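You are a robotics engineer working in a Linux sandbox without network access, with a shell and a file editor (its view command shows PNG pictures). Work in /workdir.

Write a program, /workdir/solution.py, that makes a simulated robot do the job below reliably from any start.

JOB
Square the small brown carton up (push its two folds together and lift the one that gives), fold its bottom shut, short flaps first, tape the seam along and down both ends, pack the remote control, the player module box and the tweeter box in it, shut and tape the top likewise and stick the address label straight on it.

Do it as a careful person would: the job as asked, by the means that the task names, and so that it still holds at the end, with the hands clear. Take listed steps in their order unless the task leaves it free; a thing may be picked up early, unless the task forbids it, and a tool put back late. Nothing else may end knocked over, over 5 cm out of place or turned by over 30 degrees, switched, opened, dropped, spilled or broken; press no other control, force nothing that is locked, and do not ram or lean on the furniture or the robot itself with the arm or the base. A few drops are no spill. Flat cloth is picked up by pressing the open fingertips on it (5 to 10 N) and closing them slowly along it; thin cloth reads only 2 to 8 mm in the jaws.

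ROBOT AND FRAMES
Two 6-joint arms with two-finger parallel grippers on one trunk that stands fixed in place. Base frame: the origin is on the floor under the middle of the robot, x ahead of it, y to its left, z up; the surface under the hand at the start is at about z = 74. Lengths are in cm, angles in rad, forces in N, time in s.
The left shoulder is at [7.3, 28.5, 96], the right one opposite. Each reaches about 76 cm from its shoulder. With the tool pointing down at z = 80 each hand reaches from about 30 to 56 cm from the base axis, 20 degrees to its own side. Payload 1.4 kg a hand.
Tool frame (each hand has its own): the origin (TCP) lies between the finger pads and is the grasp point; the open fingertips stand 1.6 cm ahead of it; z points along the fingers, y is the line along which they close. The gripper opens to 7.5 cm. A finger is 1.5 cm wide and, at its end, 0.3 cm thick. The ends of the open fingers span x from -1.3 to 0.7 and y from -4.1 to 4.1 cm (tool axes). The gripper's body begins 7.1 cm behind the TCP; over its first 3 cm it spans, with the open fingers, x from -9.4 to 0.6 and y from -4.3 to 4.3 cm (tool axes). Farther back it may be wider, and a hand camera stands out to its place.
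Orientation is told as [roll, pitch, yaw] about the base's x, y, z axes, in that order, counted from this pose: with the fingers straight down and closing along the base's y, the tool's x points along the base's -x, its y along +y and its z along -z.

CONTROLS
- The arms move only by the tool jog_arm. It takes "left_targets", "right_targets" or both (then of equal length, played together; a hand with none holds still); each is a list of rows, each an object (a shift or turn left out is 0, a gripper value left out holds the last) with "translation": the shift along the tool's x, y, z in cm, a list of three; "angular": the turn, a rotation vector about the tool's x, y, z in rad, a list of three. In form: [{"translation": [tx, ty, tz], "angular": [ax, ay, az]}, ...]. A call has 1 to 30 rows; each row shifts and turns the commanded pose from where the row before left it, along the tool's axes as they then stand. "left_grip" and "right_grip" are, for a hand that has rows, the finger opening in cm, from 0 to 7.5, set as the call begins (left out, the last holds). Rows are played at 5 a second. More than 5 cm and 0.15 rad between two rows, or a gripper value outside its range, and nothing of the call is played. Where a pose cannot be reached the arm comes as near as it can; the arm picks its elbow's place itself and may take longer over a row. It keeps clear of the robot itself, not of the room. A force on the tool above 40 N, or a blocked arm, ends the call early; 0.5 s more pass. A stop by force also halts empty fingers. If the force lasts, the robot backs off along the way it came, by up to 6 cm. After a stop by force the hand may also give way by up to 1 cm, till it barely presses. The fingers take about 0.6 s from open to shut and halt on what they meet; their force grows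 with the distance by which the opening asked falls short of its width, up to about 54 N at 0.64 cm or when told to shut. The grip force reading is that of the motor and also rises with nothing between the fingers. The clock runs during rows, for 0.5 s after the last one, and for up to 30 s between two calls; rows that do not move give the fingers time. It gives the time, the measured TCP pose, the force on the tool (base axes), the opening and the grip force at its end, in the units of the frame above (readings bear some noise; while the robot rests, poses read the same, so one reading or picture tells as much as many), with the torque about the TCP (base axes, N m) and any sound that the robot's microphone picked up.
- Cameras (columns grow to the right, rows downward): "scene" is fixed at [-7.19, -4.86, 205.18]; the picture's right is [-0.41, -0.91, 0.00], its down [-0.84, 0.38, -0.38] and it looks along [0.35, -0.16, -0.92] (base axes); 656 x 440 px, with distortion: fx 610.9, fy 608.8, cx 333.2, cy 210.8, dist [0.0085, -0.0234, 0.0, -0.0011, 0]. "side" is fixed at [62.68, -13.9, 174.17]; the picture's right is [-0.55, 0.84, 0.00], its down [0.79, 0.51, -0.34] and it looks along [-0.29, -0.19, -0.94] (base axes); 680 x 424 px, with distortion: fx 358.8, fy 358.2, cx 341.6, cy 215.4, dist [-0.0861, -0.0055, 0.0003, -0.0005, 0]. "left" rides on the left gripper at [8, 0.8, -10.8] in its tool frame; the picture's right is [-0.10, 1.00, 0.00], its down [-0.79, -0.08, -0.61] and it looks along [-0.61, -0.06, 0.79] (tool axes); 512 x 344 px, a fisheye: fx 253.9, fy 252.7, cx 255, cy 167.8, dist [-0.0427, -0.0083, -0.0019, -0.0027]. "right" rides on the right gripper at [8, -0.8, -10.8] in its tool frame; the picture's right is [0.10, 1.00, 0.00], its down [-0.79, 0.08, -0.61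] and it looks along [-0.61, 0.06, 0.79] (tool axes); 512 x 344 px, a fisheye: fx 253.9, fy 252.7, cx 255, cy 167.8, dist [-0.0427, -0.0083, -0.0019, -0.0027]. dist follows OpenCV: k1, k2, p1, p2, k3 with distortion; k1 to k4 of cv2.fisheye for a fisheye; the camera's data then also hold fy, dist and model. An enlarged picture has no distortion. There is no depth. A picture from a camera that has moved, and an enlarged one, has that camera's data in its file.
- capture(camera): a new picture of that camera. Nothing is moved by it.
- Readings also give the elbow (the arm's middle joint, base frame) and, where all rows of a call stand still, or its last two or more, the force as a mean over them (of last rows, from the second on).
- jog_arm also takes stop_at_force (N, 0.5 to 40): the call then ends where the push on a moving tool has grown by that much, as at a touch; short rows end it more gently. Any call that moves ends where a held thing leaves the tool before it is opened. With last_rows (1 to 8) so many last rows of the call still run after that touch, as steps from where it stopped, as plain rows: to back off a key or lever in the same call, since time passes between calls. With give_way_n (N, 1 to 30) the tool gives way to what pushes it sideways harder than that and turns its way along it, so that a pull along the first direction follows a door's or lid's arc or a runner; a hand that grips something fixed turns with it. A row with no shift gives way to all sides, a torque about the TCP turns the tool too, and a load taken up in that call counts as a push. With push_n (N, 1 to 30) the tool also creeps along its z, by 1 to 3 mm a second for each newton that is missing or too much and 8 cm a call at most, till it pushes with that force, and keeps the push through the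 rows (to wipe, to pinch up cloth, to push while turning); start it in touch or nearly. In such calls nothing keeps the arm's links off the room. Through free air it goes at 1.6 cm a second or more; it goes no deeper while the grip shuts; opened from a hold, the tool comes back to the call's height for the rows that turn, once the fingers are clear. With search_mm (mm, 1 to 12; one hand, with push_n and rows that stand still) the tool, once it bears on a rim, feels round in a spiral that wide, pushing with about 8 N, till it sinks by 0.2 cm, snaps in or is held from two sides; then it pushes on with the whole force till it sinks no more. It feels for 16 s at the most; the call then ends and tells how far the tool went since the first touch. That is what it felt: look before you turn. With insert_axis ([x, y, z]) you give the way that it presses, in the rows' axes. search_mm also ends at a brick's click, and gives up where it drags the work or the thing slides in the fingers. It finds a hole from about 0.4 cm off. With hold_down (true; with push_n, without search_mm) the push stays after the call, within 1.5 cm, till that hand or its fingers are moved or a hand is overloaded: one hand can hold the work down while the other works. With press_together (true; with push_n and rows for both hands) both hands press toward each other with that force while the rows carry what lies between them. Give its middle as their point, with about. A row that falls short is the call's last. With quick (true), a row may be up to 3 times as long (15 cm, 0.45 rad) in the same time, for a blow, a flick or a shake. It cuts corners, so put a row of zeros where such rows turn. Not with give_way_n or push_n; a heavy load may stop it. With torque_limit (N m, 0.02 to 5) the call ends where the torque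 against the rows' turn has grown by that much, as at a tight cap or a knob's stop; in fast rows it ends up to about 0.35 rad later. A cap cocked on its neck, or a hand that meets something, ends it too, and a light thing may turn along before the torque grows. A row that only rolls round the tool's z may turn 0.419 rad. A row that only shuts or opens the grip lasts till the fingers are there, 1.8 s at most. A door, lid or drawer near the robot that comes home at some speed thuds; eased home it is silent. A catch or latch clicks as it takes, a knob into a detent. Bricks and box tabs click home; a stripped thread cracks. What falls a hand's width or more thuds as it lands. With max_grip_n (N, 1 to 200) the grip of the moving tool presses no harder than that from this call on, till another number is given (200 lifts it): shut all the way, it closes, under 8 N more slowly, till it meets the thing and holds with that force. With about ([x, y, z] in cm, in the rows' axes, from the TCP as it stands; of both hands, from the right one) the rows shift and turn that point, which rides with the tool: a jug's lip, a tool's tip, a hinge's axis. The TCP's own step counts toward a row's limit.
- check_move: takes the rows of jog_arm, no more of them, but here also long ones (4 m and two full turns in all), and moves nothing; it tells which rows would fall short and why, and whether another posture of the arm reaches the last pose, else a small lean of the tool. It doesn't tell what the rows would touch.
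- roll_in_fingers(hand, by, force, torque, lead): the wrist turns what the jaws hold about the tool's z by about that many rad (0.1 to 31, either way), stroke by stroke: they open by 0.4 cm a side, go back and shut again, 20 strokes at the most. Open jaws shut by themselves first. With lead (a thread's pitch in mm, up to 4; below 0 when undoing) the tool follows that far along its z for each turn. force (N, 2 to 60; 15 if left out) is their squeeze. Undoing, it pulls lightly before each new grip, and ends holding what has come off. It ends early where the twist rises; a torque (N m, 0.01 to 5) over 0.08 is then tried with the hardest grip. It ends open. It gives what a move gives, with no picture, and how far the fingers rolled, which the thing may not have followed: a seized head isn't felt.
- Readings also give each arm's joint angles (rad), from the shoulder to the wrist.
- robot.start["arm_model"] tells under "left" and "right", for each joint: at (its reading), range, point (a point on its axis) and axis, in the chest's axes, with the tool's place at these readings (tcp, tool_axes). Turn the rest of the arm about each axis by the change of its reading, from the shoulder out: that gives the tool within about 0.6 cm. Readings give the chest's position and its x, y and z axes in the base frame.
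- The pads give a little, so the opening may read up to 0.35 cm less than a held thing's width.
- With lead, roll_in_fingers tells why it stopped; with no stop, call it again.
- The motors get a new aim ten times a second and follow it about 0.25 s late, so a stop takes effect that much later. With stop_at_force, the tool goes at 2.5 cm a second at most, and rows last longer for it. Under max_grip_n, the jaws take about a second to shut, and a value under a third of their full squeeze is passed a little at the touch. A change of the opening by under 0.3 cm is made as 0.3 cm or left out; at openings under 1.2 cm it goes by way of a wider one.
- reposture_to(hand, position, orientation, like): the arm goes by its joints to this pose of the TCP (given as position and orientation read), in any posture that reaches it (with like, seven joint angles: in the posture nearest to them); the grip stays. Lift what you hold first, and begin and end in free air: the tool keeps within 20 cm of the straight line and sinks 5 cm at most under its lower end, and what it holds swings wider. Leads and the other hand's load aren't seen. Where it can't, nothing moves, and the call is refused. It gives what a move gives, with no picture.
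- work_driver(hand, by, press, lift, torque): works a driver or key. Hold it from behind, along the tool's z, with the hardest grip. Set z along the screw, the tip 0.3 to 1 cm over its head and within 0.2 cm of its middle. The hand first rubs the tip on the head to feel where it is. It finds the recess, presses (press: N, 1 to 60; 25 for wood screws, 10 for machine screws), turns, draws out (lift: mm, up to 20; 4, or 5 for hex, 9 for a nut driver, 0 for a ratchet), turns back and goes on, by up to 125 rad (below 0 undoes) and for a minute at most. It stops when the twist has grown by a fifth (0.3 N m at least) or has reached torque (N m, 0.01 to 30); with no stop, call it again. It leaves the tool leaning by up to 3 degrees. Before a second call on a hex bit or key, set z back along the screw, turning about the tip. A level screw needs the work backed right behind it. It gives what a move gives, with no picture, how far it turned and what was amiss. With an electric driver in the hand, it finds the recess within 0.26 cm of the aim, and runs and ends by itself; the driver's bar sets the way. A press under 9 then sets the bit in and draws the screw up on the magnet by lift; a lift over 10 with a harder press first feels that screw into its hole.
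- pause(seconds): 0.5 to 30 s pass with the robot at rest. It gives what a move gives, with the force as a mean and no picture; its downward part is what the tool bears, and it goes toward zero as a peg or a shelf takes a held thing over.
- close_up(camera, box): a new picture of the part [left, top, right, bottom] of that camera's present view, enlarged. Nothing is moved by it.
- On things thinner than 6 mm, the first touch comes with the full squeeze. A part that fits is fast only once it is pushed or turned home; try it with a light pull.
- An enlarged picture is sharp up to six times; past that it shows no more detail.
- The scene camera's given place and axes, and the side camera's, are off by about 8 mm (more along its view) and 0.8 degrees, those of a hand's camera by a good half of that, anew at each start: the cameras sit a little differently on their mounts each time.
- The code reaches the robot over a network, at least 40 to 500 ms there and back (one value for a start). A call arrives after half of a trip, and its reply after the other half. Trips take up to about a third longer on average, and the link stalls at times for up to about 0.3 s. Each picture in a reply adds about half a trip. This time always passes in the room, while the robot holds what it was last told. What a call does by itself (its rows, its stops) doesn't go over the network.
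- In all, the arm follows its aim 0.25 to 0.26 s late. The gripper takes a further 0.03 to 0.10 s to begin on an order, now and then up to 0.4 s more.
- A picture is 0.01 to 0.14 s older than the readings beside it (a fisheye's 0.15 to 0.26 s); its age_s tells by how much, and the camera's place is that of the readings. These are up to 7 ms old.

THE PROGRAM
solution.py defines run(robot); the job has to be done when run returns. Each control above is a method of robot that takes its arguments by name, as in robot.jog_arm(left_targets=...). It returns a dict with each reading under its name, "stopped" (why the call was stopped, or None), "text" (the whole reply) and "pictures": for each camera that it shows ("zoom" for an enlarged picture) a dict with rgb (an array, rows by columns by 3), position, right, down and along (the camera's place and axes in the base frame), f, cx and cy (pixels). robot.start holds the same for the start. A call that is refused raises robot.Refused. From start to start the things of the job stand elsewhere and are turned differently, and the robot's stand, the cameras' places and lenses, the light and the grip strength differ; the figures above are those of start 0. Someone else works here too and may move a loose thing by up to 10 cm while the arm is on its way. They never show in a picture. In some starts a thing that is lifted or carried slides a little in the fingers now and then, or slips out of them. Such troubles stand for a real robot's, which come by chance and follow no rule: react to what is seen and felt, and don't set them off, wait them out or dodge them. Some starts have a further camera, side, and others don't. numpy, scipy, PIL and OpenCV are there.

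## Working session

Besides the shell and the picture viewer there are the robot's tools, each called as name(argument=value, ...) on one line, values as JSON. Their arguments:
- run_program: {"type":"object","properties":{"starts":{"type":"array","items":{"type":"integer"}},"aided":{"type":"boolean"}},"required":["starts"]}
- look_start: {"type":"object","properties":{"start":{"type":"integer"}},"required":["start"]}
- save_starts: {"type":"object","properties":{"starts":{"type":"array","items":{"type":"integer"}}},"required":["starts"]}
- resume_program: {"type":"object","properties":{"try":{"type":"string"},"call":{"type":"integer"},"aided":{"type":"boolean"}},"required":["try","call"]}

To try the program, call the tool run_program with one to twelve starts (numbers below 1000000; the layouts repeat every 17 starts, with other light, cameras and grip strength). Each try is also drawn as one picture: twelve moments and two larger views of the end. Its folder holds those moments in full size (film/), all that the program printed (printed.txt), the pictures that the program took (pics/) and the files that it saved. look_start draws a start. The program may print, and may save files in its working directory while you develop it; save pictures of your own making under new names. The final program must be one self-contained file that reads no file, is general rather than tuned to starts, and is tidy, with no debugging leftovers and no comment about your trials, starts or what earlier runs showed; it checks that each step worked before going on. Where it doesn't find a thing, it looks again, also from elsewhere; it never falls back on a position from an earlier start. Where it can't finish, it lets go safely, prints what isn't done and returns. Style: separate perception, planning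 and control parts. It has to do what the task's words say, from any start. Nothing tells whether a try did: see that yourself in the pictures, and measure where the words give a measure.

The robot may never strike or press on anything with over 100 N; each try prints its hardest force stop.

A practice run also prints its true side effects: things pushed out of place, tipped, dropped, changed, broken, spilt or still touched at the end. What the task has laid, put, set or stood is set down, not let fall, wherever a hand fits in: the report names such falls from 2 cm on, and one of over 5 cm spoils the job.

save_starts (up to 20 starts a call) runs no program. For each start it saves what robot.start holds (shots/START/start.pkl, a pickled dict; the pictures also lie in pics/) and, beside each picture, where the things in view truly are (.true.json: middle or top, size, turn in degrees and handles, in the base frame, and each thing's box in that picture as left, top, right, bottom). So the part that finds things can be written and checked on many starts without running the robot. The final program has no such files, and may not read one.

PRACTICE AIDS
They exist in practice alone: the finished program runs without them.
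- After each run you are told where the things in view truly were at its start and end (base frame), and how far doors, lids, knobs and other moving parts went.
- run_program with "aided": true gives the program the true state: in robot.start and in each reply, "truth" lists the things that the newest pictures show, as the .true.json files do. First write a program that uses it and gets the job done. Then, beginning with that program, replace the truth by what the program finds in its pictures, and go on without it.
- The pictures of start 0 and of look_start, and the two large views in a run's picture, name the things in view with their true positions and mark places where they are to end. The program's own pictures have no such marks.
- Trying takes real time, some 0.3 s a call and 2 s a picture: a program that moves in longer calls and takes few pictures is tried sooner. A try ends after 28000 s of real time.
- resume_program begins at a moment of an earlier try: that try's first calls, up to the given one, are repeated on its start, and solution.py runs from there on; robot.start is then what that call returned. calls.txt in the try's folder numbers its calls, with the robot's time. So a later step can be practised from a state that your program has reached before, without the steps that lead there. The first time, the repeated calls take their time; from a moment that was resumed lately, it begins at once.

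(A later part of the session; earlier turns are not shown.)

```bash
cd /workdir && ls && wc -l src/*.py && cat solution.py && cat dev/logs.sh
```

```text
dev
pics
runs
shots
solution.py
src
start0
tmp
   165 src/a_geometry.py
   285 src/b_models.py
   155 src/c1_pictures.py
   106 src/c2_search.py
   192 src/c3_fit.py
    65 src/c4_eyes.py
   181 src/c5_things.py
   185 src/d1_planning.py
   426 src/d2_plans.py
   141 src/d3_places.py
   197 src/e_control.py
   198 src/f_work.py
    34 src/g1_survey.py
    78 src/g2_things.py
   145 src/g3_carton.py
   127 src/g4_tape.py
    90 src/g5_pack.py
    56 src/h_run.py
  2826 total
import sys; sys.path.insert(0,'/workdir/dev')
from harness import *
G.abort=False; G.patience=5
def run(robot): auto(robot)
#!/bin/bash
# logs of the latest run (or of run $1), optionally filtered by $2
cd /workdir/runs; r=${1:-$(ls | tail -1 | cut -c1-3)}
for d in ${r}_*; do echo "## $d"; egrep "${2:-.}" $d/log.txt | cut -c1-${W:-170} | tail -${N:-200}; done
```

```bash
cd /workdir && N=30 W=150 dev/logs.sh 065
```

```text
## 065_start0
1360 held tape [-0.1 -0.1] -1.00 [-0.5 0.8 0]
1366 flaps [90 90 61 90] true [90 90 61 90]
1440 held tape [-0 0] -0.00 [-0.5 1 0.2]
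1446 flaps [56 90 90 90] true [56 90 90 90]
1487 displace [1.6 2.7 0] 4.18
1496 held tape [-0 -0.1] -1.00 [-0.6 0.9 0.1]
1502 flaps [90 90 61 90] true [90 90 61 90]
1514 judge 0.55 [-0.3 0.7 0.9]
1541 held tape [-0 -0.1] 0.00 [-0.1 0.9 -0.1]
1553 displace [1.3 2.5 0] 3.84
1562 held tape [-0 0.1] 1.00 [-0.6 0.8 0.2]
1565 TROUBLE the tape does not stick all along seal:2680
1572 flaps [56 90 61 90] true [56 90 61 90]
1628 held tape [0 -0.2] -1.00 [-0.3 0.9 -0.1]
1640 displace [1.6 2.7 0] 4.25
1649 held tape [0 -0.1] -1.00 [-0.6 0.9 0.2]
1655 flaps [90 90 61 90] true [90 90 61 90]
1660 fit leriscsi 0.51 [-0.3 0.6 0.9] sh87 [90 90 64 90]
1720 displace [1.5 2.7 0] 4.44
1729 held tape [-0 -0.1] -0.00 [-0.6 0.9 0.2]
1735 flaps [90 90 61 90] true [90 90 61 90]
1786 displace [1.9 2.9 0] 4.38
1795 held tape [-0 0.2] 1.00 [-0.6 0.8 0.2]
1801 flaps [90 90 61 90] true [90 90 61 90]
1840 held tape [0.1 -0.2] 0.00 [-0.2 0.9 -0.2]
1852 displace [2 2.6 0] 4.34
1861 held tape [0 -0.1] -0.00 [-0.6 0.9 0.1]
1864 TROUBLE the tape does not stick all along seal:2680
1864 FAIL RuntimeError dev patience persist:2810
1864 == fail t=2554 cpu=271
## 065_start12
267 fit lescsi 0.42 [-0.1 0.1 -0.1] sh90 [90 90 89 90]
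267 displace [0.6 2 0] 1.89
288 done r.rrr.rr.s [39.8 -14 11.9] y-90 r90
288 == about1 t=454 cpu=44
325 == seal2 t=523 cpu=49
369 held tape [1 0.4] 0.00 [-0.7 -0.2 -0.6]
375 fit lescsi 0.42 [-0.1 0 0.1] sh90 [90 90 90 90]
375 displace [0.7 1.3 0] 1.93
381 held tape [0 -0] 0.00 [-0.4 -0.7 -0.4]
396 done r.rr.rr.s [40.3 -14.6 11.9] y91 r90
396 == up2 t=655 cpu=63
410 TEXT stop 30 (left hand): the arm was blocked (arm near the robot's body)
410 TROUBLE a move was stopped go_to:2164 travel:2213 follow:2013 _play:2073 _jog:2087 _give_up:2098
415 TEXT left: row 4 (row 4: meets the robot's body; short by 0.9 cm and 0.017 rad)
415 TROUBLE a hand does not reach its aim go_to:2164 travel:2213 follow:2013 _play:2073 _jog:2094 _give_up:2098
416 TEXT left: row 1 (row 1: meets the robot's body; short by 0.6 cm and 0.0 rad)
420 TEXT left: row 2 (row 2: meets the robot's body; short by 1.1 cm and 0.0 rad)
425 TEXT left: row 1 (row 1: meets the robot's body; short by 1.3 cm and 0.0 rad)
425 TROUBLE a hand does not reach its aim raise_up:2480
434 TEXT left: row 2 (row 2: meets the robot's body; short by 0.7 cm and 0.0 rad)
439 TEXT left: row 1 (row 1: meets the robot's body; short by 1.5 cm and 0.0 rad)
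439 TROUBLE a hand does not reach its aim raise_up:2480
448 TEXT left: row 2 (row 2: meets the robot's body; short by 0.7 cm and 0.0 rad)
453 TEXT left: row 1 (row 1: meets the robot's body; short by 1.3 cm and 0.0 rad)
453 TROUBLE a hand does not reach its aim raise_up:2480
462 TEXT left: row 2 (row 2: meets the robot's body; short by 0.7 cm and 0.0 rad)
467 TEXT left: row 1 (row 1: meets the robot's body; short by 1.3 cm and 0.0 rad)
467 TROUBLE a hand does not reach its aim raise_up:2480
467 FAIL RuntimeError dev patience persist:2810
467 == fail t=752 cpu=70
## 065_start14
0 == survey t=0 cpu=1
28 == room t=49 cpu=8
28 siding remo r [44 -6] [27 -54] 0s
47 siding twee r [56 -20] [60 -6] 0s
106 see tweet [-0.4 -0.1 -5.5]
205 TROUBLE the flat carton does not come to its place make_room:2441
225 see tweet [-0.4 -0.2 -5]
232 == square t=221 cpu=31
260 == up1 t=260 cpu=34
281 judge 0.28 0.28 0.43 [-0.1 0.1 -0.1]
281 == seal1 t=301 cpu=47
290 judge 0.42 0.42 0.42 [-0.2 0.1 -0.1]
290 TROUBLE the hands have no room at the carton seal:2673 true_up:2516 approach:2143
298 judge 0.43 0.43 [-0.2 0 -0.1]
298 TROUBLE the hands have no room at the carton seal:2673 true_up:2516 approach:2143
306 judge 0.44 0.44 [-0.2 0.1 -0]
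306 TROUBLE the hands have no room at the carton seal:2673 true_up:2516 approach:2143
314 judge 0.45 [-0.2 0 0.1]
314 TROUBLE the hands have no room at the carton seal:2673 true_up:2516 approach:2143
322 judge 0.44 0.44 [-0.2 0 -0]
322 TROUBLE the hands have no room at the carton seal:2673 true_up:2516 approach:2143
322 FAIL RuntimeError dev patience persist:2810
322 == fail t=425 cpu=166
## 065_start15
177 tight square carto lift -0.92
205 == up1 t=315 cpu=32
205 tight up1 carto settle -0.38
206 TEXT stop 21 (left hand): the arm was blocked (arm near the robot's body)
206 TROUBLE a move was stopped go_to:2164 travel:2213 follow:2013 _play:2073 _jog:2087 _give_up:2098
210 tight up1 carto settle -0.38
211 TEXT left: row 11 (row 11: meets the robot's body; short by 0.7 cm and 0.017 rad)
216 TEXT left: row 1 (row 1: meets the robot's body; short by 1.1 cm and 0.0 rad)
216 TROUBLE a hand does not reach its aim raise_up:2480
219 TEXT left: row 2 (row 2: meets the robot's body; short by 1.3 cm and 0.0 rad)
220 TEXT left: row 1 (row 1: meets the robot's body; short by 0.6 cm and 0.0 rad)
222 TEXT left: row 1 (row 1: meets the robot's body; short by 1.3 cm and 0.0 rad)
223 TEXT left: row 1 (row 1: meets the robot's body; short by 0.8 cm and 0.0 rad)
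225 TEXT left: row 1 (row 1: meets the robot's body; short by 1.2 cm and 0.0 rad)
229 tight up1 carto settle -0.44
230 TEXT left: row 1 (row 1: meets the robot's body; short by 1.7 cm and 0.017 rad)
235 TEXT left: row 1 (row 1: meets the robot's body; short by 1.4 cm and 0.017 rad)
235 TROUBLE a hand does not reach its aim raise_up:2480
236 TEXT left: row 1 (row 1: meets the robot's body; short by 0.8 cm and 0.017 rad)
238 TEXT left: row 1 (row 1: meets the robot's body; short by 0.8 cm and 0.0 rad)
239 TEXT left: row 1 (row 1: meets the robot's body; short by 0.5 cm and 0.0 rad)
241 TEXT left: row 1 (row 1: meets the robot's body; short by 1.3 cm and 0.0 rad)
242 TEXT left: row 1 (row 1: meets the robot's body; short by 0.7 cm and 0.0 rad)
244 TEXT left: row 3 (row 3: meets the robot's body; short by 1.3 cm and 0.0 rad)
248 tight up1 carto settle -0.45
249 TEXT left: row 2 (row 2: meets the robot's body; short by 1.7 cm and 0.0 rad)
254 TEXT left: row 1 (row 1: meets the robot's body; short by 1.2 cm and 0.0 rad)
254 TROUBLE a hand does not reach its aim raise_up:2480
254 FAIL RuntimeError dev patience persist:2810
254 == fail t=379 cpu=35
## 065_start16
186 == seal1 t=270 cpu=37
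284 fit leriscsi 0.22 [-1.9 0.3 11.7] sh88 [24 84 90 85]
284 fit * leriscsi 0.35 [-0.4 0.1 0] sh88 [28 84 90 86]
297 flaps [90 90 27 90] true [90 90 28 90]
297 TROUBLE a flap does not fold seal:2679 shut:2606 check_flaps:2296
305 flaps [56 90 28 90] true [53 87 28 88]
366 held tape [0 -0.1] 0.00 [-0.6 -0.2 -0.7]
393 done r.rr.rr.s [40.4 -14.2 11.9] y-91 r90
393 == about1 t=568 cpu=70
430 == seal2 t=627 cpu=76
466 held tape [0.2 -0.8] -4.00 [-0.5 0.4 0.3]
472 held tape [0.2 -0.1] -3.00 [-0.9 -0.3 -0.4]
487 held tape [0 0.3] 2.00 [-0.7 0.5 0.4]
499 done rr.rr.rr.s [40.2 -13.9 11.9] y90 r90 Kt9
499 == up2 t=748 cpu=88
528 == pack1 t=797 cpu=90
544 TEXT right: row 1 (row 1: meets the robot's body; short by 1.7 cm and 0.017 rad)
544 TROUBLE a hand does not reach its aim pick_up:2355
561 TEXT right: row 8 (row 8: meets the robot's body; short by 1.6 cm and 0.052 rad)
566 TEXT right: row 1 (row 1: meets the robot's body; short by 1.6 cm and 0.017 rad)
566 TROUBLE a hand does not reach its aim pick_up:2355
582 tight pack1 remot lower 0.39
583 TEXT right: row 9 (row 9: meets the robot's body; short by 1.2 cm and 0.035 rad)
588 TEXT right: row 1 (row 1: meets the robot's body; short by 1.6 cm and 0.017 rad)
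588 TROUBLE a hand does not reach its aim pick_up:2355
605 TEXT right: row 9 (row 9: meets the robot's body; short by 1.0 cm and 0.035 rad)
610 TEXT right: row 1 (row 1: meets the robot's body; short by 1.6 cm and 0.017 rad)
610 TROUBLE a hand does not reach its aim pick_up:2355
610 FAIL RuntimeError dev patience persist:2810
610 == fail t=868 cpu=102
## 065_start2
616 siding twee l [31 22] [39 8] 0s
669 TROUBLE the tweeter box does not show in the carton pack:2717
677 flaps [73 2 -1 0] true [76 0 -2 -0]
681 see tweet * None
686 tight pack3 carto slide -0.46
702 see tweet * None
704 see tweet * None
709 see tweet * None
714 see tweet * None
719 see tweet * None
724 see tweet * None
724 TROUBLE the tweeter box is nowhere to be seen pack:2700 look:2258 seek:2268
734 see tweet * None
741 see tweet * None
743 see tweet * None
748 see tweet * None
753 see tweet * None
758 see tweet * None
763 see tweet * None
763 TROUBLE the tweeter box is nowhere to be seen pack:2700 look:2258 seek:2268
773 see tweet * None
780 see tweet * None
782 see tweet * None
787 see tweet * None
792 see tweet * None
797 see tweet * None
802 see tweet * None
802 TROUBLE the tweeter box is nowhere to be seen pack:2700 look:2258 seek:2268
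802 FAIL RuntimeError dev patience persist:2810
802 == fail t=923 cpu=113
## 065_start3
647 == seal3 t=1141 cpu=94
651 flaps [16 0 -0 0] true [15 0 -0 -0]
688 fit leriscsi 0.40 [0 0.1 -0.3] sh92 [14 60 -2 101]
688 flaps [14 4 -2 -2] true [15 2 -0 3]
688 TROUBLE a flap does not fold seal:2678 tuck:2573 check_flaps:2296
721 fit leriscsi 0.35 [-0.2 0 -0.7] sh91 [18 61 -0 103]
729 fit leriscsi 0.21 [-1.9 -7.4 0.5] sh90 [14 92 0 92]
729 tight seal3 carto back -0.50
730 TEXT left: row 5 (row 5: joint 4 at its end (1 is at the shoulder); short by 0.9 cm and 0.035 rad)
730 TROUBLE a hand does not reach its aim go_to:2164 travel:2213 follow:2013 _play:2073 _jog:2094 _give_up:2098
731 TEXT left: row 1 (row 1: joint 4 at its end (1 is at the shoulder); short by 0.8 cm and 0.035 rad)
732 TEXT left: row 1 (row 1: joint 4 at its end (1 is at the shoulder); short by 0.7 cm and 0.035 rad)
733 TEXT left: row 1 (row 1: joint 4 at its end (1 is at the shoulder); short by 0.6 cm and 0.035 rad)
737 TEXT left: row 3 (row 3: joint 4 at its end (1 is at the shoulder); short by 2.8 cm and 0.07 rad)
737 judge 0.16 0.19 [-1.4 -9.8 -4.4]
737 TROUBLE a hand does not reach its aim look_around:2233 travel:2213 follow:2013 _play:2073 _jog:2094 _give_up:2098
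738 TEXT left: row 2 (row 2: joint 4 at its end (1 is at the shoulder); short by 1.4 cm and 0.07 rad)
739 TEXT left: row 2 (row 2: joint 4 at its end (1 is at the shoulder); short by 1.8 cm and 0.07 rad)
740 TEXT left: row 3 (row 3: joint 4 at its end (1 is at the shoulder); short by 0.7 cm and 0.035 rad)
746 judge 0.19 0.53 [0 0 0]
749 flaps [16 0 0 1] true [16 0 0 1]
749 TROUBLE there is no clear way for the hands seal:2675 centre:2540 slide:2530 approach:2145 go_to:2164 travel:2204
752 TEXT left: row 4 (row 4: meets the other arm; short by 1.3 cm and 0.0 rad)
793 flaps [13 4 -0 -2] true [15 2 -0 3]
793 TROUBLE a flap does not fold seal:2678 tuck:2573 check_flaps:2296
826 fit leriscsi 0.39 [-0 -0.1 -0.9] sh91 [15 66 -0 103]
828 TEXT stop 5 (right hand): the force on the tool passed its limit at 40 N
828 TROUBLE a move was stopped tuck:2576
828 FAIL RuntimeError dev patience persist:2810
828 == fail t=1437 cpu=163
## 065_start4
989 fit lescsi 0.37 [0 0 0] sh90 [90 90 90 90]
989 fit * lescsi 0.37 [0 0 0] sh90 [90 90 90 90]
996 fit lescsi 0.27 [0 0 0] sh91 [90 90 90 90]
996 fit * lescsi 0.38 [0 0 0] sh89 [90 90 90 90]
1011 judge 0.13 0.49 [-0.1 -0 0.5]
1011 flaps [90 0 -2 -0] true [100 2 -3 14]
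1055 fit leriscsi 0.30 [-0 0.3 0.4] sh90 [90 90 90 90]
1073 fit lescsi 0.40 [-0.2 -0.1 -0.2] sh90 [90 90 90 90]
1073 fit * lescsi 0.40 [-0.1 0 -0.2] sh90 [90 90 90 90]
1077 TEXT stop 5 (left hand): the force on the tool passed its limit at 62 N
1077 TROUBLE a move was stopped seal:2679 lay_strip:2642 move:1990 _play:2073 _jog:2087 _give_up:2098
1085 held tape [0 -0.1] -1.00 [-0.5 -0.3 0.8]
1091 flaps [24 -2 0 84] true [99 1 0 21]
1101 fit leriscsi 0.03 [0 0 0] sh90 [30 0 0 84]
1101 fit * leriscsi 0.37 [0 0 0] sh88 [24 -1 -1 84]
1103 fit scsi 0.11 [2.9 -6.5 -51.4] sh90 [27 0 -0 84]
1103 fit * scsi 0.34 [4.6 2 -88] sh90 [24 -0 -0 84]
1108 fit leriscsi 0.14 [2.3 1.6 19.7] sh90 [21 -0 0 84]
1108 fit * leriscsi 0.20 [3.2 2.2 1.5] sh91 [25 0 -0 84]
1113 fit leriscsi 0.16 [0 0 0] sh91 [38 0 0 84]
1113 fit * leriscsi 0.23 [0 0 0] sh91 [25 1 0 84]
1118 fit leriscsi 0.13 [2.5 -1 36.1] sh91 [34 -0 0 84]
1118 fit * leriscsi 0.18 [1.6 1.2 7.1] sh90 [25 0 0 84]
1123 fit leriscsi 0.18 [0 0 0] sh91 [30 0 0 84]
1123 fit * leriscsi 0.23 [0 0 0] sh90 [25 1 0 84]
1123 TROUBLE the carton is nowhere to be seen seal:2675 centre:2540 slide:2530 approach:2146 look:2258 seek:2268
1135 judge 0.20 0.28 0.22 [7.5 -7.3 33.5]
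1135 TROUBLE the carton is not as expected seal:2669 judge:2286
1135 FAIL RuntimeError dev patience persist:2810
1135 == fail t=1556 cpu=283
## 065_start5
0 == survey t=0 cpu=1
27 == room t=41 cpu=7
27 siding twee l [52 7] [57 18] 1s
45 siding remo r [48 -1] [24 -39] 1s
89 TEXT left: row 9 (row 9: meets the other arm; short by 0.4 cm and 0.017 rad)
89 TROUBLE a hand does not reach its aim go_to:2164 travel:2213 follow:2013 _play:2073 _jog:2094 _give_up:2098
115 == square t=164 cpu=38
115 tight square carto lift -0.41
121 TEXT right: row 3 (row 3: meets the robot's body; short by 0.9 cm and 0.0 rad)
121 TROUBLE a hand does not reach its aim square_up:2456
130 tight square carto lift -0.57
136 TEXT right: row 3 (row 3: meets the robot's body; short by 0.3 cm and 0.0 rad)
136 TROUBLE a hand does not reach its aim square_up:2456
138 TEXT right: row 1 (row 1: meets the robot's body; short by 0.4 cm and 0.017 rad)
145 tight square carto lift -0.57
151 TEXT right: row 3 (row 3: meets the robot's body; short by 0.6 cm and 0.0 rad)
151 TROUBLE a hand does not reach its aim square_up:2456
160 tight square carto lift -0.56
166 TEXT right: row 3 (row 3: meets the robot's body; short by 0.6 cm and 0.0 rad)
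166 TROUBLE a hand does not reach its aim square_up:2456
175 tight square carto lift -0.52
181 TEXT right: row 3 (row 3: meets the robot's body; short by 0.7 cm and 0.0 rad)
181 TROUBLE a hand does not reach its aim square_up:2456
181 FAIL RuntimeError dev patience persist:2810
181 == fail t=226 cpu=43
## 065_start7
122 tight square carto lift -0.20
165 == up1 t=205 cpu=26
165 tight up1 carto settle 0.26
172 TEXT left: row 1 (row 1: meets the robot's body; short by 1.2 cm and 0.0 rad)
172 TROUBLE a hand does not reach its aim raise_up:2480
180 tight up1 carto settle 0.30
181 TEXT right: row 22 (row 22: meets the robot's body; short by 0.6 cm and 0.052 rad)
181 TROUBLE a hand does not reach its aim go_to:2164 travel:2213 follow:2013 _play:2073 _jog:2094 _give_up:2098
185 TEXT right: row 1 (row 1: meets the robot's body; short by 1.3 cm and 0.0 rad)
189 TEXT right: row 1 (row 1: meets the robot's body; short by 1.2 cm and 0.0 rad)
193 TEXT right: row 2 (row 2: meets the robot's body; short by 2.0 cm and 0.0 rad)
193 tight up1 carto settle 0.30
194 TEXT right: row 1 (row 1: meets the robot's body; short by 1.5 cm and 0.105 rad)
194 TROUBLE a hand does not reach its aim go_to:2164 travel:2213 follow:2013 _play:2073 _jog:2094 _give_up:2098
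198 tight up1 carto settle 0.30
199 TEXT right: row 5 (row 5: meets the robot's body; short by 1.2 cm and 0.035 rad)
199 TROUBLE a hand does not reach its aim go_to:2164 travel:2213 follow:2013 _play:2073 _jog:2094 _give_up:2098
203 TEXT right: row 1 (row 1: meets the robot's body; short by 1.3 cm and 0.0 rad)
207 TEXT right: row 1 (row 1: meets the robot's body; short by 1.4 cm and 0.0 rad)
211 tight up1 carto settle 0.30
212 TEXT right: row 1 (row 1: meets the robot's body; short by 1.5 cm and 0.035 rad)
212 TROUBLE a hand does not reach its aim go_to:2164 travel:2213 follow:2013 _play:2073 _jog:2094 _give_up:2098
216 tight up1 carto settle 0.30
217 TEXT right: row 10 (row 10: meets the robot's body; short by 1.9 cm and 0.105 rad)
232 == seal1 t=284 cpu=30
250 judge 0.45 [0.1 -0 0.2]
304 flaps [4 61 0 67] true [2 60 0 65]
304 TROUBLE a flap does not fold seal:2678 tuck:2587 check_flaps:2296
304 FAIL RuntimeError dev patience persist:2810
304 == fail t=372 cpu=43
```

```bash
cd /workdir && cat src/h_run.py src/g3_carton.py src/f_work.py
```

```text
# =============================================================================
# The job: its steps in their order
# =============================================================================

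def return_gun(work):
    work.look(GUN)
    shift_gun(work, work.gun_home)


def stand_clear(work):
    work.look_around(dict.fromkeys(HANDS, origin(work.world.carton.top)))


STEPS = (('find the things', survey),
         ('make room', make_room),
         ('square the carton up', square_up),
         ('stand it bottom up', stand_up),
         ('shut the bottom and tape it from one end', seal),
         ('turn it end for end', turn_about),
         ('tape the bottom from the other end', seal),
         ('stand it on its bottom', stand_up),
         *((f'pack the {name}', partial(pack, name=name)) for name in BERTHS),
         ('shut the top and tape it from one end', seal),
         ('turn it end for end', turn_about),
         ('tape the top from the other end', seal),
         ('put the tape gun back', return_gun),
         ('stick the label on', stick_label),
         ('take the hands clear', stand_clear))
ATTEMPTS = 7


def persist(work, step):
    """Do a step; after trouble, let go and take it up again. Returns the last trouble if it cannot be done."""
    for _ in range(ATTEMPTS):
        try:
            if work.outcomes:
                work.judge()
            step(work)
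            return None
        except Trouble as trouble:
            last = trouble
        for _ in range(3):
            with suppress(Trouble):
                let_go(work)
                break
    return last


def run(robot):
    work = Work(robot)
    for number, (_, step) in enumerate(STEPS):
        if trouble := persist(work, step):
            print(f'Stopped because {trouble}. Not done: ' + '; '.join(what for what, _ in STEPS[number:]) + '.')
            return


# =============================================================================
# The job: squaring the carton up and turning it
# =============================================================================

FLAP_GRIP, CREASE_GRIP = 20, 30
NEARLY_SHUT = 1.3


def make_room(work):
    """Choose where to work, move aside the goods that lie there, and slide the flat carton into reach."""
    arms, world = work.arms, work.world
    work.spot = work_spot(work.calibration, world)
    goal = squaring_spot(work.calibration, world, work.spot)
    zone = squaring_zone(world.carton, goal) + work_zone(work.spot)
    for _ in range(8):
        crowding = in_the_way(world, zone)
        apart, turned = distance(world.carton.foot, goal)
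        if crowding:
            set_aside(work, min(crowding, key=lambda name: norm(origin(world.places[name]) - SHOULDER[LEFT])), zone)
            continue
        if apart < 2.5 and turned < .12:
            return
        halfway = at(origin(blend(world.carton.foot, goal, .6))) @ attitude(world.carton.foot)
        stages = work.approach('carton', lambda carton: dragging(carton, goal), lambda carton: dragging(carton, halfway, [RIGHT]))
        for name in GOODS:
            work.glance(name)
        if not in_the_way(world, zone):
            work.play(stages, press=.4, drag=.4, leave=.6)
            world.carton = world.carton.placed(goal if LEFT in stages['drag'] else halfway)
            work.look('carton')
    raise Trouble('the flat carton does not come to its place')


def square_up(work):
    world = work.world

    def sheared(shear):
        return replace(world.carton, shear=shear).placed(lower_wall(world.carton) @ shift(WIDTH / 2 * np.cos(shear)))

    for attempt in range(10):
        if abs(world.carton.shear - QUARTER) < .06:
            return
        if world.carton.shear < .3:
            stages = work.approach('carton', partial(squeezing, higher=(0, .12, -.12)[attempt % 3]))
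            work.foresee(sheared(.5), sheared(FLAT))
            work.play(stages, lower=.5, pinch=.25, squeeze=.5)
            if attempt:
                work.play(stages, strain=.5)
            work.play(stages, lift=.25, leave=.4)
        else:
            stages = work.approach('carton', bending)
            work.foresee(sheared(1.5), sheared(1), world.carton)
            work.play(stages, lower=.5, push=.35, clear=.8, bend=.35)
            time.sleep(3)
            work.play(stages, leave=.35)
        work.judge()
    raise Trouble('the carton does not stay square')


def pinch_flaps(work, force, *hands):
    if not .15 < work.arms.shut(force, *hands) < 1:
        raise Trouble('the jaws miss a flap')


def raise_up(work):
    """Turn the lying carton by a quarter onto the work spot."""
    stages = work.approach('carton', *(partial(raising, goal=work.spot, hand=hand) for hand in HANDS))
    hand, = stages['reach']
    work.foresee(work.world.carton.rolled().placed(work.spot), work.world.carton)
    work.play(stages, reach=.5)
    pinch_flaps(work, FLAP_GRIP, hand)
    work.play(stages, swing=.6)
    work.arms.grip({hand: 1.6})
    work.play(stages, settle=.3)
    work.arms.grip({hand: 4.5})
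    work.play(stages, leave=.6)
    work.judge()


def lay_down(work):
    """Turn the upright carton by a quarter."""
    goal = work.spot @ LAID_DOWN
    stages = work.approach('carton', partial(tipping, goal=goal))
    work.foresee(work.world.carton.rolled().placed(goal), work.world.carton)
    work.play(stages, pinch=.3, swing=.5, lower=.3, leave=.4)
    work.judge()


def stand_up(work):
    """Turn the carton by quarters, its near side going up, until it stands with an open mouth on top."""
    world = work.world
    for _ in range(6):
        if not world.carton.upright:
            raise_up(work)
        elif world.carton.flaps[NEAR] > NEARLY_SHUT:
            lay_down(work)
        else:
            return
    raise Trouble('the carton does not stand up')


def true_up(work):
    """Make the upright tube square again, since handling lets it spring back."""
    world = work.world
    for _ in range(3):
        stages = work.approach('carton', partial(truing, goal=work.spot))
        work.foresee(replace(world.carton, shear=QUARTER).placed(work.spot), world.carton)
        work.play(stages, lower=.6)
        pinch_flaps(work, FLAP_GRIP, *HANDS)
        work.play(stages, twist=.3)
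        work.arms.grip(dict.fromkeys(HANDS, 3))
        work.play(stages, leave=.7)
        work.judge()
        if abs(world.carton.shear - QUARTER) < .07:
            return
    raise Trouble('the carton does not stand square')


def slide(work, goal, quarters=0):
    stages, carton = work.approach('carton', partial(sliding, goal=goal, quarters=quarters)), work.world.carton
    work.foresee(*map(carton.placed, blend(carton.foot, goal, [1, .67, .33, 0])))
    work.play(stages, pinch=.4, slide=.45, leave=.6)
    work.judge()


def centre(work):
    """Slide the upright carton back onto the work spot, if it has strayed."""
    apart, turned = distance(work.world.carton.foot, work.spot)
    if apart > 2.5 or turned > .12:
        slide(work, work.spot)


def turn_about(work):
    """Turn the shut carton end for end, in strokes."""
    world = work.world
    for _ in range(7):
        turned = wrap(world.carton.yaw - heading(work.spot) - QUARTER) + QUARTER
        strokes = [stroke for stroke in HALF_TURN if stroke[0] > turned + .3]
        if not strokes:
            world.carton = replace(world.carton, yaw=wrap(world.carton.yaw + np.pi))
            return
        slide(work, work.spot @ turn(Z, strokes[0][0]), strokes[0][1])
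    raise Trouble('the carton does not turn')


# =============================================================================
# The job: seeing, planning and moving put together
# =============================================================================

class Work:
    def __init__(self, robot):
        self.calibration = Calibration()
        self.arms = Arms(robot, self.calibration)
        self.eyes = Eyes(robot, self.arms, self.calibration)
        self.world = World()
        self.spot = self.gun_home = self.label_hold = None
        self.outcomes = []

    def choose(self, ways, *without):
        """The numbers of the best ways, and their room. A single hand also keeps clear of the other one."""
        others = None if len(ways) == 2 else self.arms.balls(OTHER[next(iter(ways))])
        return choose(self.calibration, ways, self.world.obstacles(*without), others)

    def room(self, ways, *without):
        return choose(self.calibration, ways, self.world.obstacles(*without))[1]

    def plan(self, ways):
        """The stages of the best ways to work on the carton."""
        return chosen(ways, self.choose(ways, 'carton')[0])

    def approach(self, name, *plans, busy=False):
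        """Take the hands to where the first good plan for a thing begins, and see that the thing is still there.

        Returns the plan's stages. A hand that has no part in it makes way, unless it is busy.
        """
        def made(plan):
            return plan(self.world.carton if name == 'carton' else self.world.places[name])

        for _ in range(3):
            rated = []
            for plan in plans:
                ways = made(plan)
                rated.append((*(self.choose(ways, name) if busy else choose(self.calibration, ways, self.world.obstacles(name))), plan))
                if rated[-1][1] > 1:
                    break
            numbers, room, plan = max(rated, key=lambda rating: rating[1])
            if room < -1.5:
                raise Trouble(f'the hands have no room at the {name}')
            ways, before = made(plan), self.world.place(name)
            self.go_to(ways, numbers, busy)
            self.look(name, stay=busy)
            apart, turned = distance(before, self.world.place(name))
            if apart < 2.5 and turned < .25:
                stages = chosen(made(plan), numbers)
                if apart + 10 * turned > .7:
                    self.arms.move(stages['ready'])
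                return stages
        raise Trouble(f'the {name} does not stay in its place')

    def go_to(self, ways, numbers, busy=False):
        """Take the hands to the first poses of these ways."""
        goals = {hand: ways[hand].poses[number, 0] for hand, number in numbers.items()}
        if len(ways) == 1 and not busy:
            (hand, number), = numbers.items()
            arm = self.calibration.arm(hand)
            needed = arm.balls(arm.solve(ways[hand].poses[number])[0], WIDE_OPEN).reshape(-1, 4)
            if ball_gaps(self.arms.balls(OTHER[hand]), needed).min() < 7:
                goals[OTHER[hand]] = self.view(OTHER[hand], origin(goals[hand]), 38, others=needed + [0, 0, 0, 5])
        self.travel(goals, {hand: ways[hand].opening for hand in ways if hand not in self.arms.loads})

    def play(self, stages, **paces):
        for name, pace in paces.items():
            self.arms.move(stages[name], pace)

    def release(self, hand, place, opening):
        """Open the jaws, and note where their load is left."""
        name = self.arms.loads.pop(hand).name
        self.world.held.discard(name)
        self.world.places[name] = place
        self.arms.aims[hand] = Aim(self.arms.aims[hand].pose)
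        self.arms.grip({hand: opening})

    def regard(self, hand):
        """See how its load now lies in a hand."""
        load = self.arms.loads[hand]
        load.pose = fit_held(load.name, load.pose, *self.eyes.take(hand), self.calibration)
        return load

    def travel(self, goals, grips=None, without=()):
        """Take the hands through free air to poses, together if they can."""
        arms, obstacles = self.arms, self.world.obstacles(*without)
        openings = {hand: max(arms.opening(hand), (grips or {}).get(hand, 0)) for hand in HANDS}

        def balls(hand, joints):
            return self.calibration.arm(hand).balls(joints, openings[hand], arms.load_balls(hand))

        for order in permutations(goals):
            routes = {}
            for hand in order:
                arm, other = self.calibration.arm(hand), OTHER[hand]
                others = balls(other, routes[other][-1] if other in routes else arms.joints(other))
                goal = np.clip(arm.solve(goals[hand])[0], JOINT_LOW, JOINT_HIGH)
                routes[hand] = route(arm, arms.joints(hand), goal, openings[hand], arms.load_balls(hand), obstacles, others)
                if routes[hand] is None:
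                    break
            else:
                break
        else:
            raise Trouble('there is no clear way for the hands')
        together = in_step(routes)
        turns = [{hand: way[1:]} for hand, way in routes.items()]
        if len(routes) == 2:
            swept = [balls(hand, np.linspace(way[:-1], way[1:], 20)) for hand, way in together.items()]
            gaps = ball_gaps(*swept).min(-1)
            if gaps.min() > min(3, gaps[0, 0] - .3, gaps[-1, -1] - .3):
                turns = [{hand: way[1:] for hand, way in together.items()}]
        for ways in turns:
            arms.follow(ways, .55 if arms.loads.keys() & ways else 1., {hand: opening for hand, opening in (grips or {}).items() if hand in ways})

    def view(self, hand, target, far, liking=lambda joints: 0, others=None):
        """A pose from which the hand's camera sees a point, clear of other balls or else of the other arm."""
        poses = viewing(target, far * np.array([.9, 1.05, 1.2, 1.5, 2]), span(.6, 1.5, .15),
                        bearing(hand, target) + span(-1.4, 1.4, .35), span(-1, 1, .5))
        joints = self.calibration.arm(hand).solve(poses)[0]
        eyes, screens = apply(poses, Calibration.LENS), self.world.obstacles('carton') + TRUNK
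        hidden = np.mean([screens.hide(target + vec(aside, 0, 8), eyes) for aside in (-5, 0, 5)], 0)
        remote = np.maximum(norm(eyes - target) / far - 1.2, 0)
        ways = Ways(WIDE_OPEN, liking(joints) - stride(joints, self.arms.joints(hand)) / 80 - 6 * hidden - 12 * remote,
                    load=self.arms.load_balls(hand), slack=np.full(HAND_BALLS, -2.), look=[poses])
        others = self.arms.balls(OTHER[hand]) if others is None else others
        return poses[choose(self.calibration, {hand: ways}, self.world.obstacles(), others)[0][hand]]

    def look_around(self, targets=None, far=38):
        """Pictures from all cameras, with those of the hands on a point each, by default on either side of the table."""
        targets = targets or {LEFT: apply(self.world.table, vec(20, 22)), RIGHT: apply(self.world.table, vec(88, 22))}
        left, arm = self.view(LEFT, targets[LEFT], far, others=np.array([[30, -50, 105, 22.]])), self.calibration.arm(LEFT)
        right = self.view(RIGHT, targets[RIGHT], far, others=arm.balls(arm.solve(left)[0], WIDE_OPEN))
        self.travel({LEFT: left, RIGHT: right})
        return self.eyes.take(*HANDS, *self.eyes.fixed)

    def peer(self, target, direction):
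        """Pictures of a point, with the right hand's camera in this direction from it."""
        def liking(joints):
            return 15 * unit(apply(tool_pose(RIGHT, joints), Calibration.LENS) - target) @ unit(direction)

        self.travel({RIGHT: self.view(RIGHT, target, 30, liking)})
        return self.eyes.watch(target, 25)

    def watch(self, name):
        middle = origin(self.world.carton.middle if name == 'carton' else self.world.places[name])
        return self.eyes.watch(middle, 25 if name == 'carton' else 20)

    def sight(self, name, pictures, first=False):
        """Find a thing in pictures: where it was or, failing that, anywhere on the table."""
        return any(recognise(self.world, name, pictures, self.calibration, anywhere) for anywhere in (False, True)[first:])

    def glance(self, name):
        return self.sight(name, self.watch(name))

    def look(self, name, stay=False):
        """See where a thing is now. Unless the hands have to stay, they look from elsewhere if need be."""
        if not self.glance(name) and not stay:
            self.seek(name, self.eyes.take(*self.eyes.fixed))

    def seek(self, name, pictures, first=False):
        """Find a thing in these pictures or in further ones from other places."""
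        if self.sight(name, pictures, first):
            return
        tries = [] if first else [dict.fromkeys(HANDS, origin(self.world.place(name)))]
        tries += [{hand: apply(self.world.table, vec(52 + SIDE[hand] * aside, deep)) for hand in HANDS}
                  for aside, deep in ((25, 30), (10, 18), (40, 12))]
        if not any(self.sight(name, self.look_around(targets, 32), first) for targets in tries):
            raise Trouble(f'the {name} is nowhere to be seen')

    def foresee(self, *outcomes):
        """Note the states in which the next moves may leave the carton, the intended one first."""
        self.outcomes = outcomes

    def judge(self):
        """See which of the foreseen states the carton is in, and return the pictures that show it."""
        world, outcomes = self.world, self.outcomes or [self.world.carton]
        world.carton, target = outcomes[0], origin(outcomes[0].middle)
        pictures = self.eyes.watch(target, 25)
        for attempt in range(3):
            if attempt == 2:
                pictures = self.look_around(dict.fromkeys(HANDS, target))
            carton, estimate = find_carton(world, outcomes, pictures, self.calibration, anywhere=attempt > 0)
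            if estimate.support > .45 - .03 * attempt:
                world.carton, self.calibration.errors, self.outcomes = carton, estimate.errors, []
                return pictures
        raise Trouble('the carton is not as expected')

    def check_flaps(self, angles):
        """See that the carton is in its place, with these flaps folded about so far."""
        world = self.world
        world.carton, pictures = world.carton.folded(angles), self.watch('carton')
        if recognise(world, 'carton', pictures, self.calibration):
            seen = read_flaps(world, pictures)
            if any(seen.flaps[flap] < min(angle, QUARTER) - .3 for flap, angle in angles.items()):
                world.carton = seen
                raise Trouble('a flap does not fold')
```

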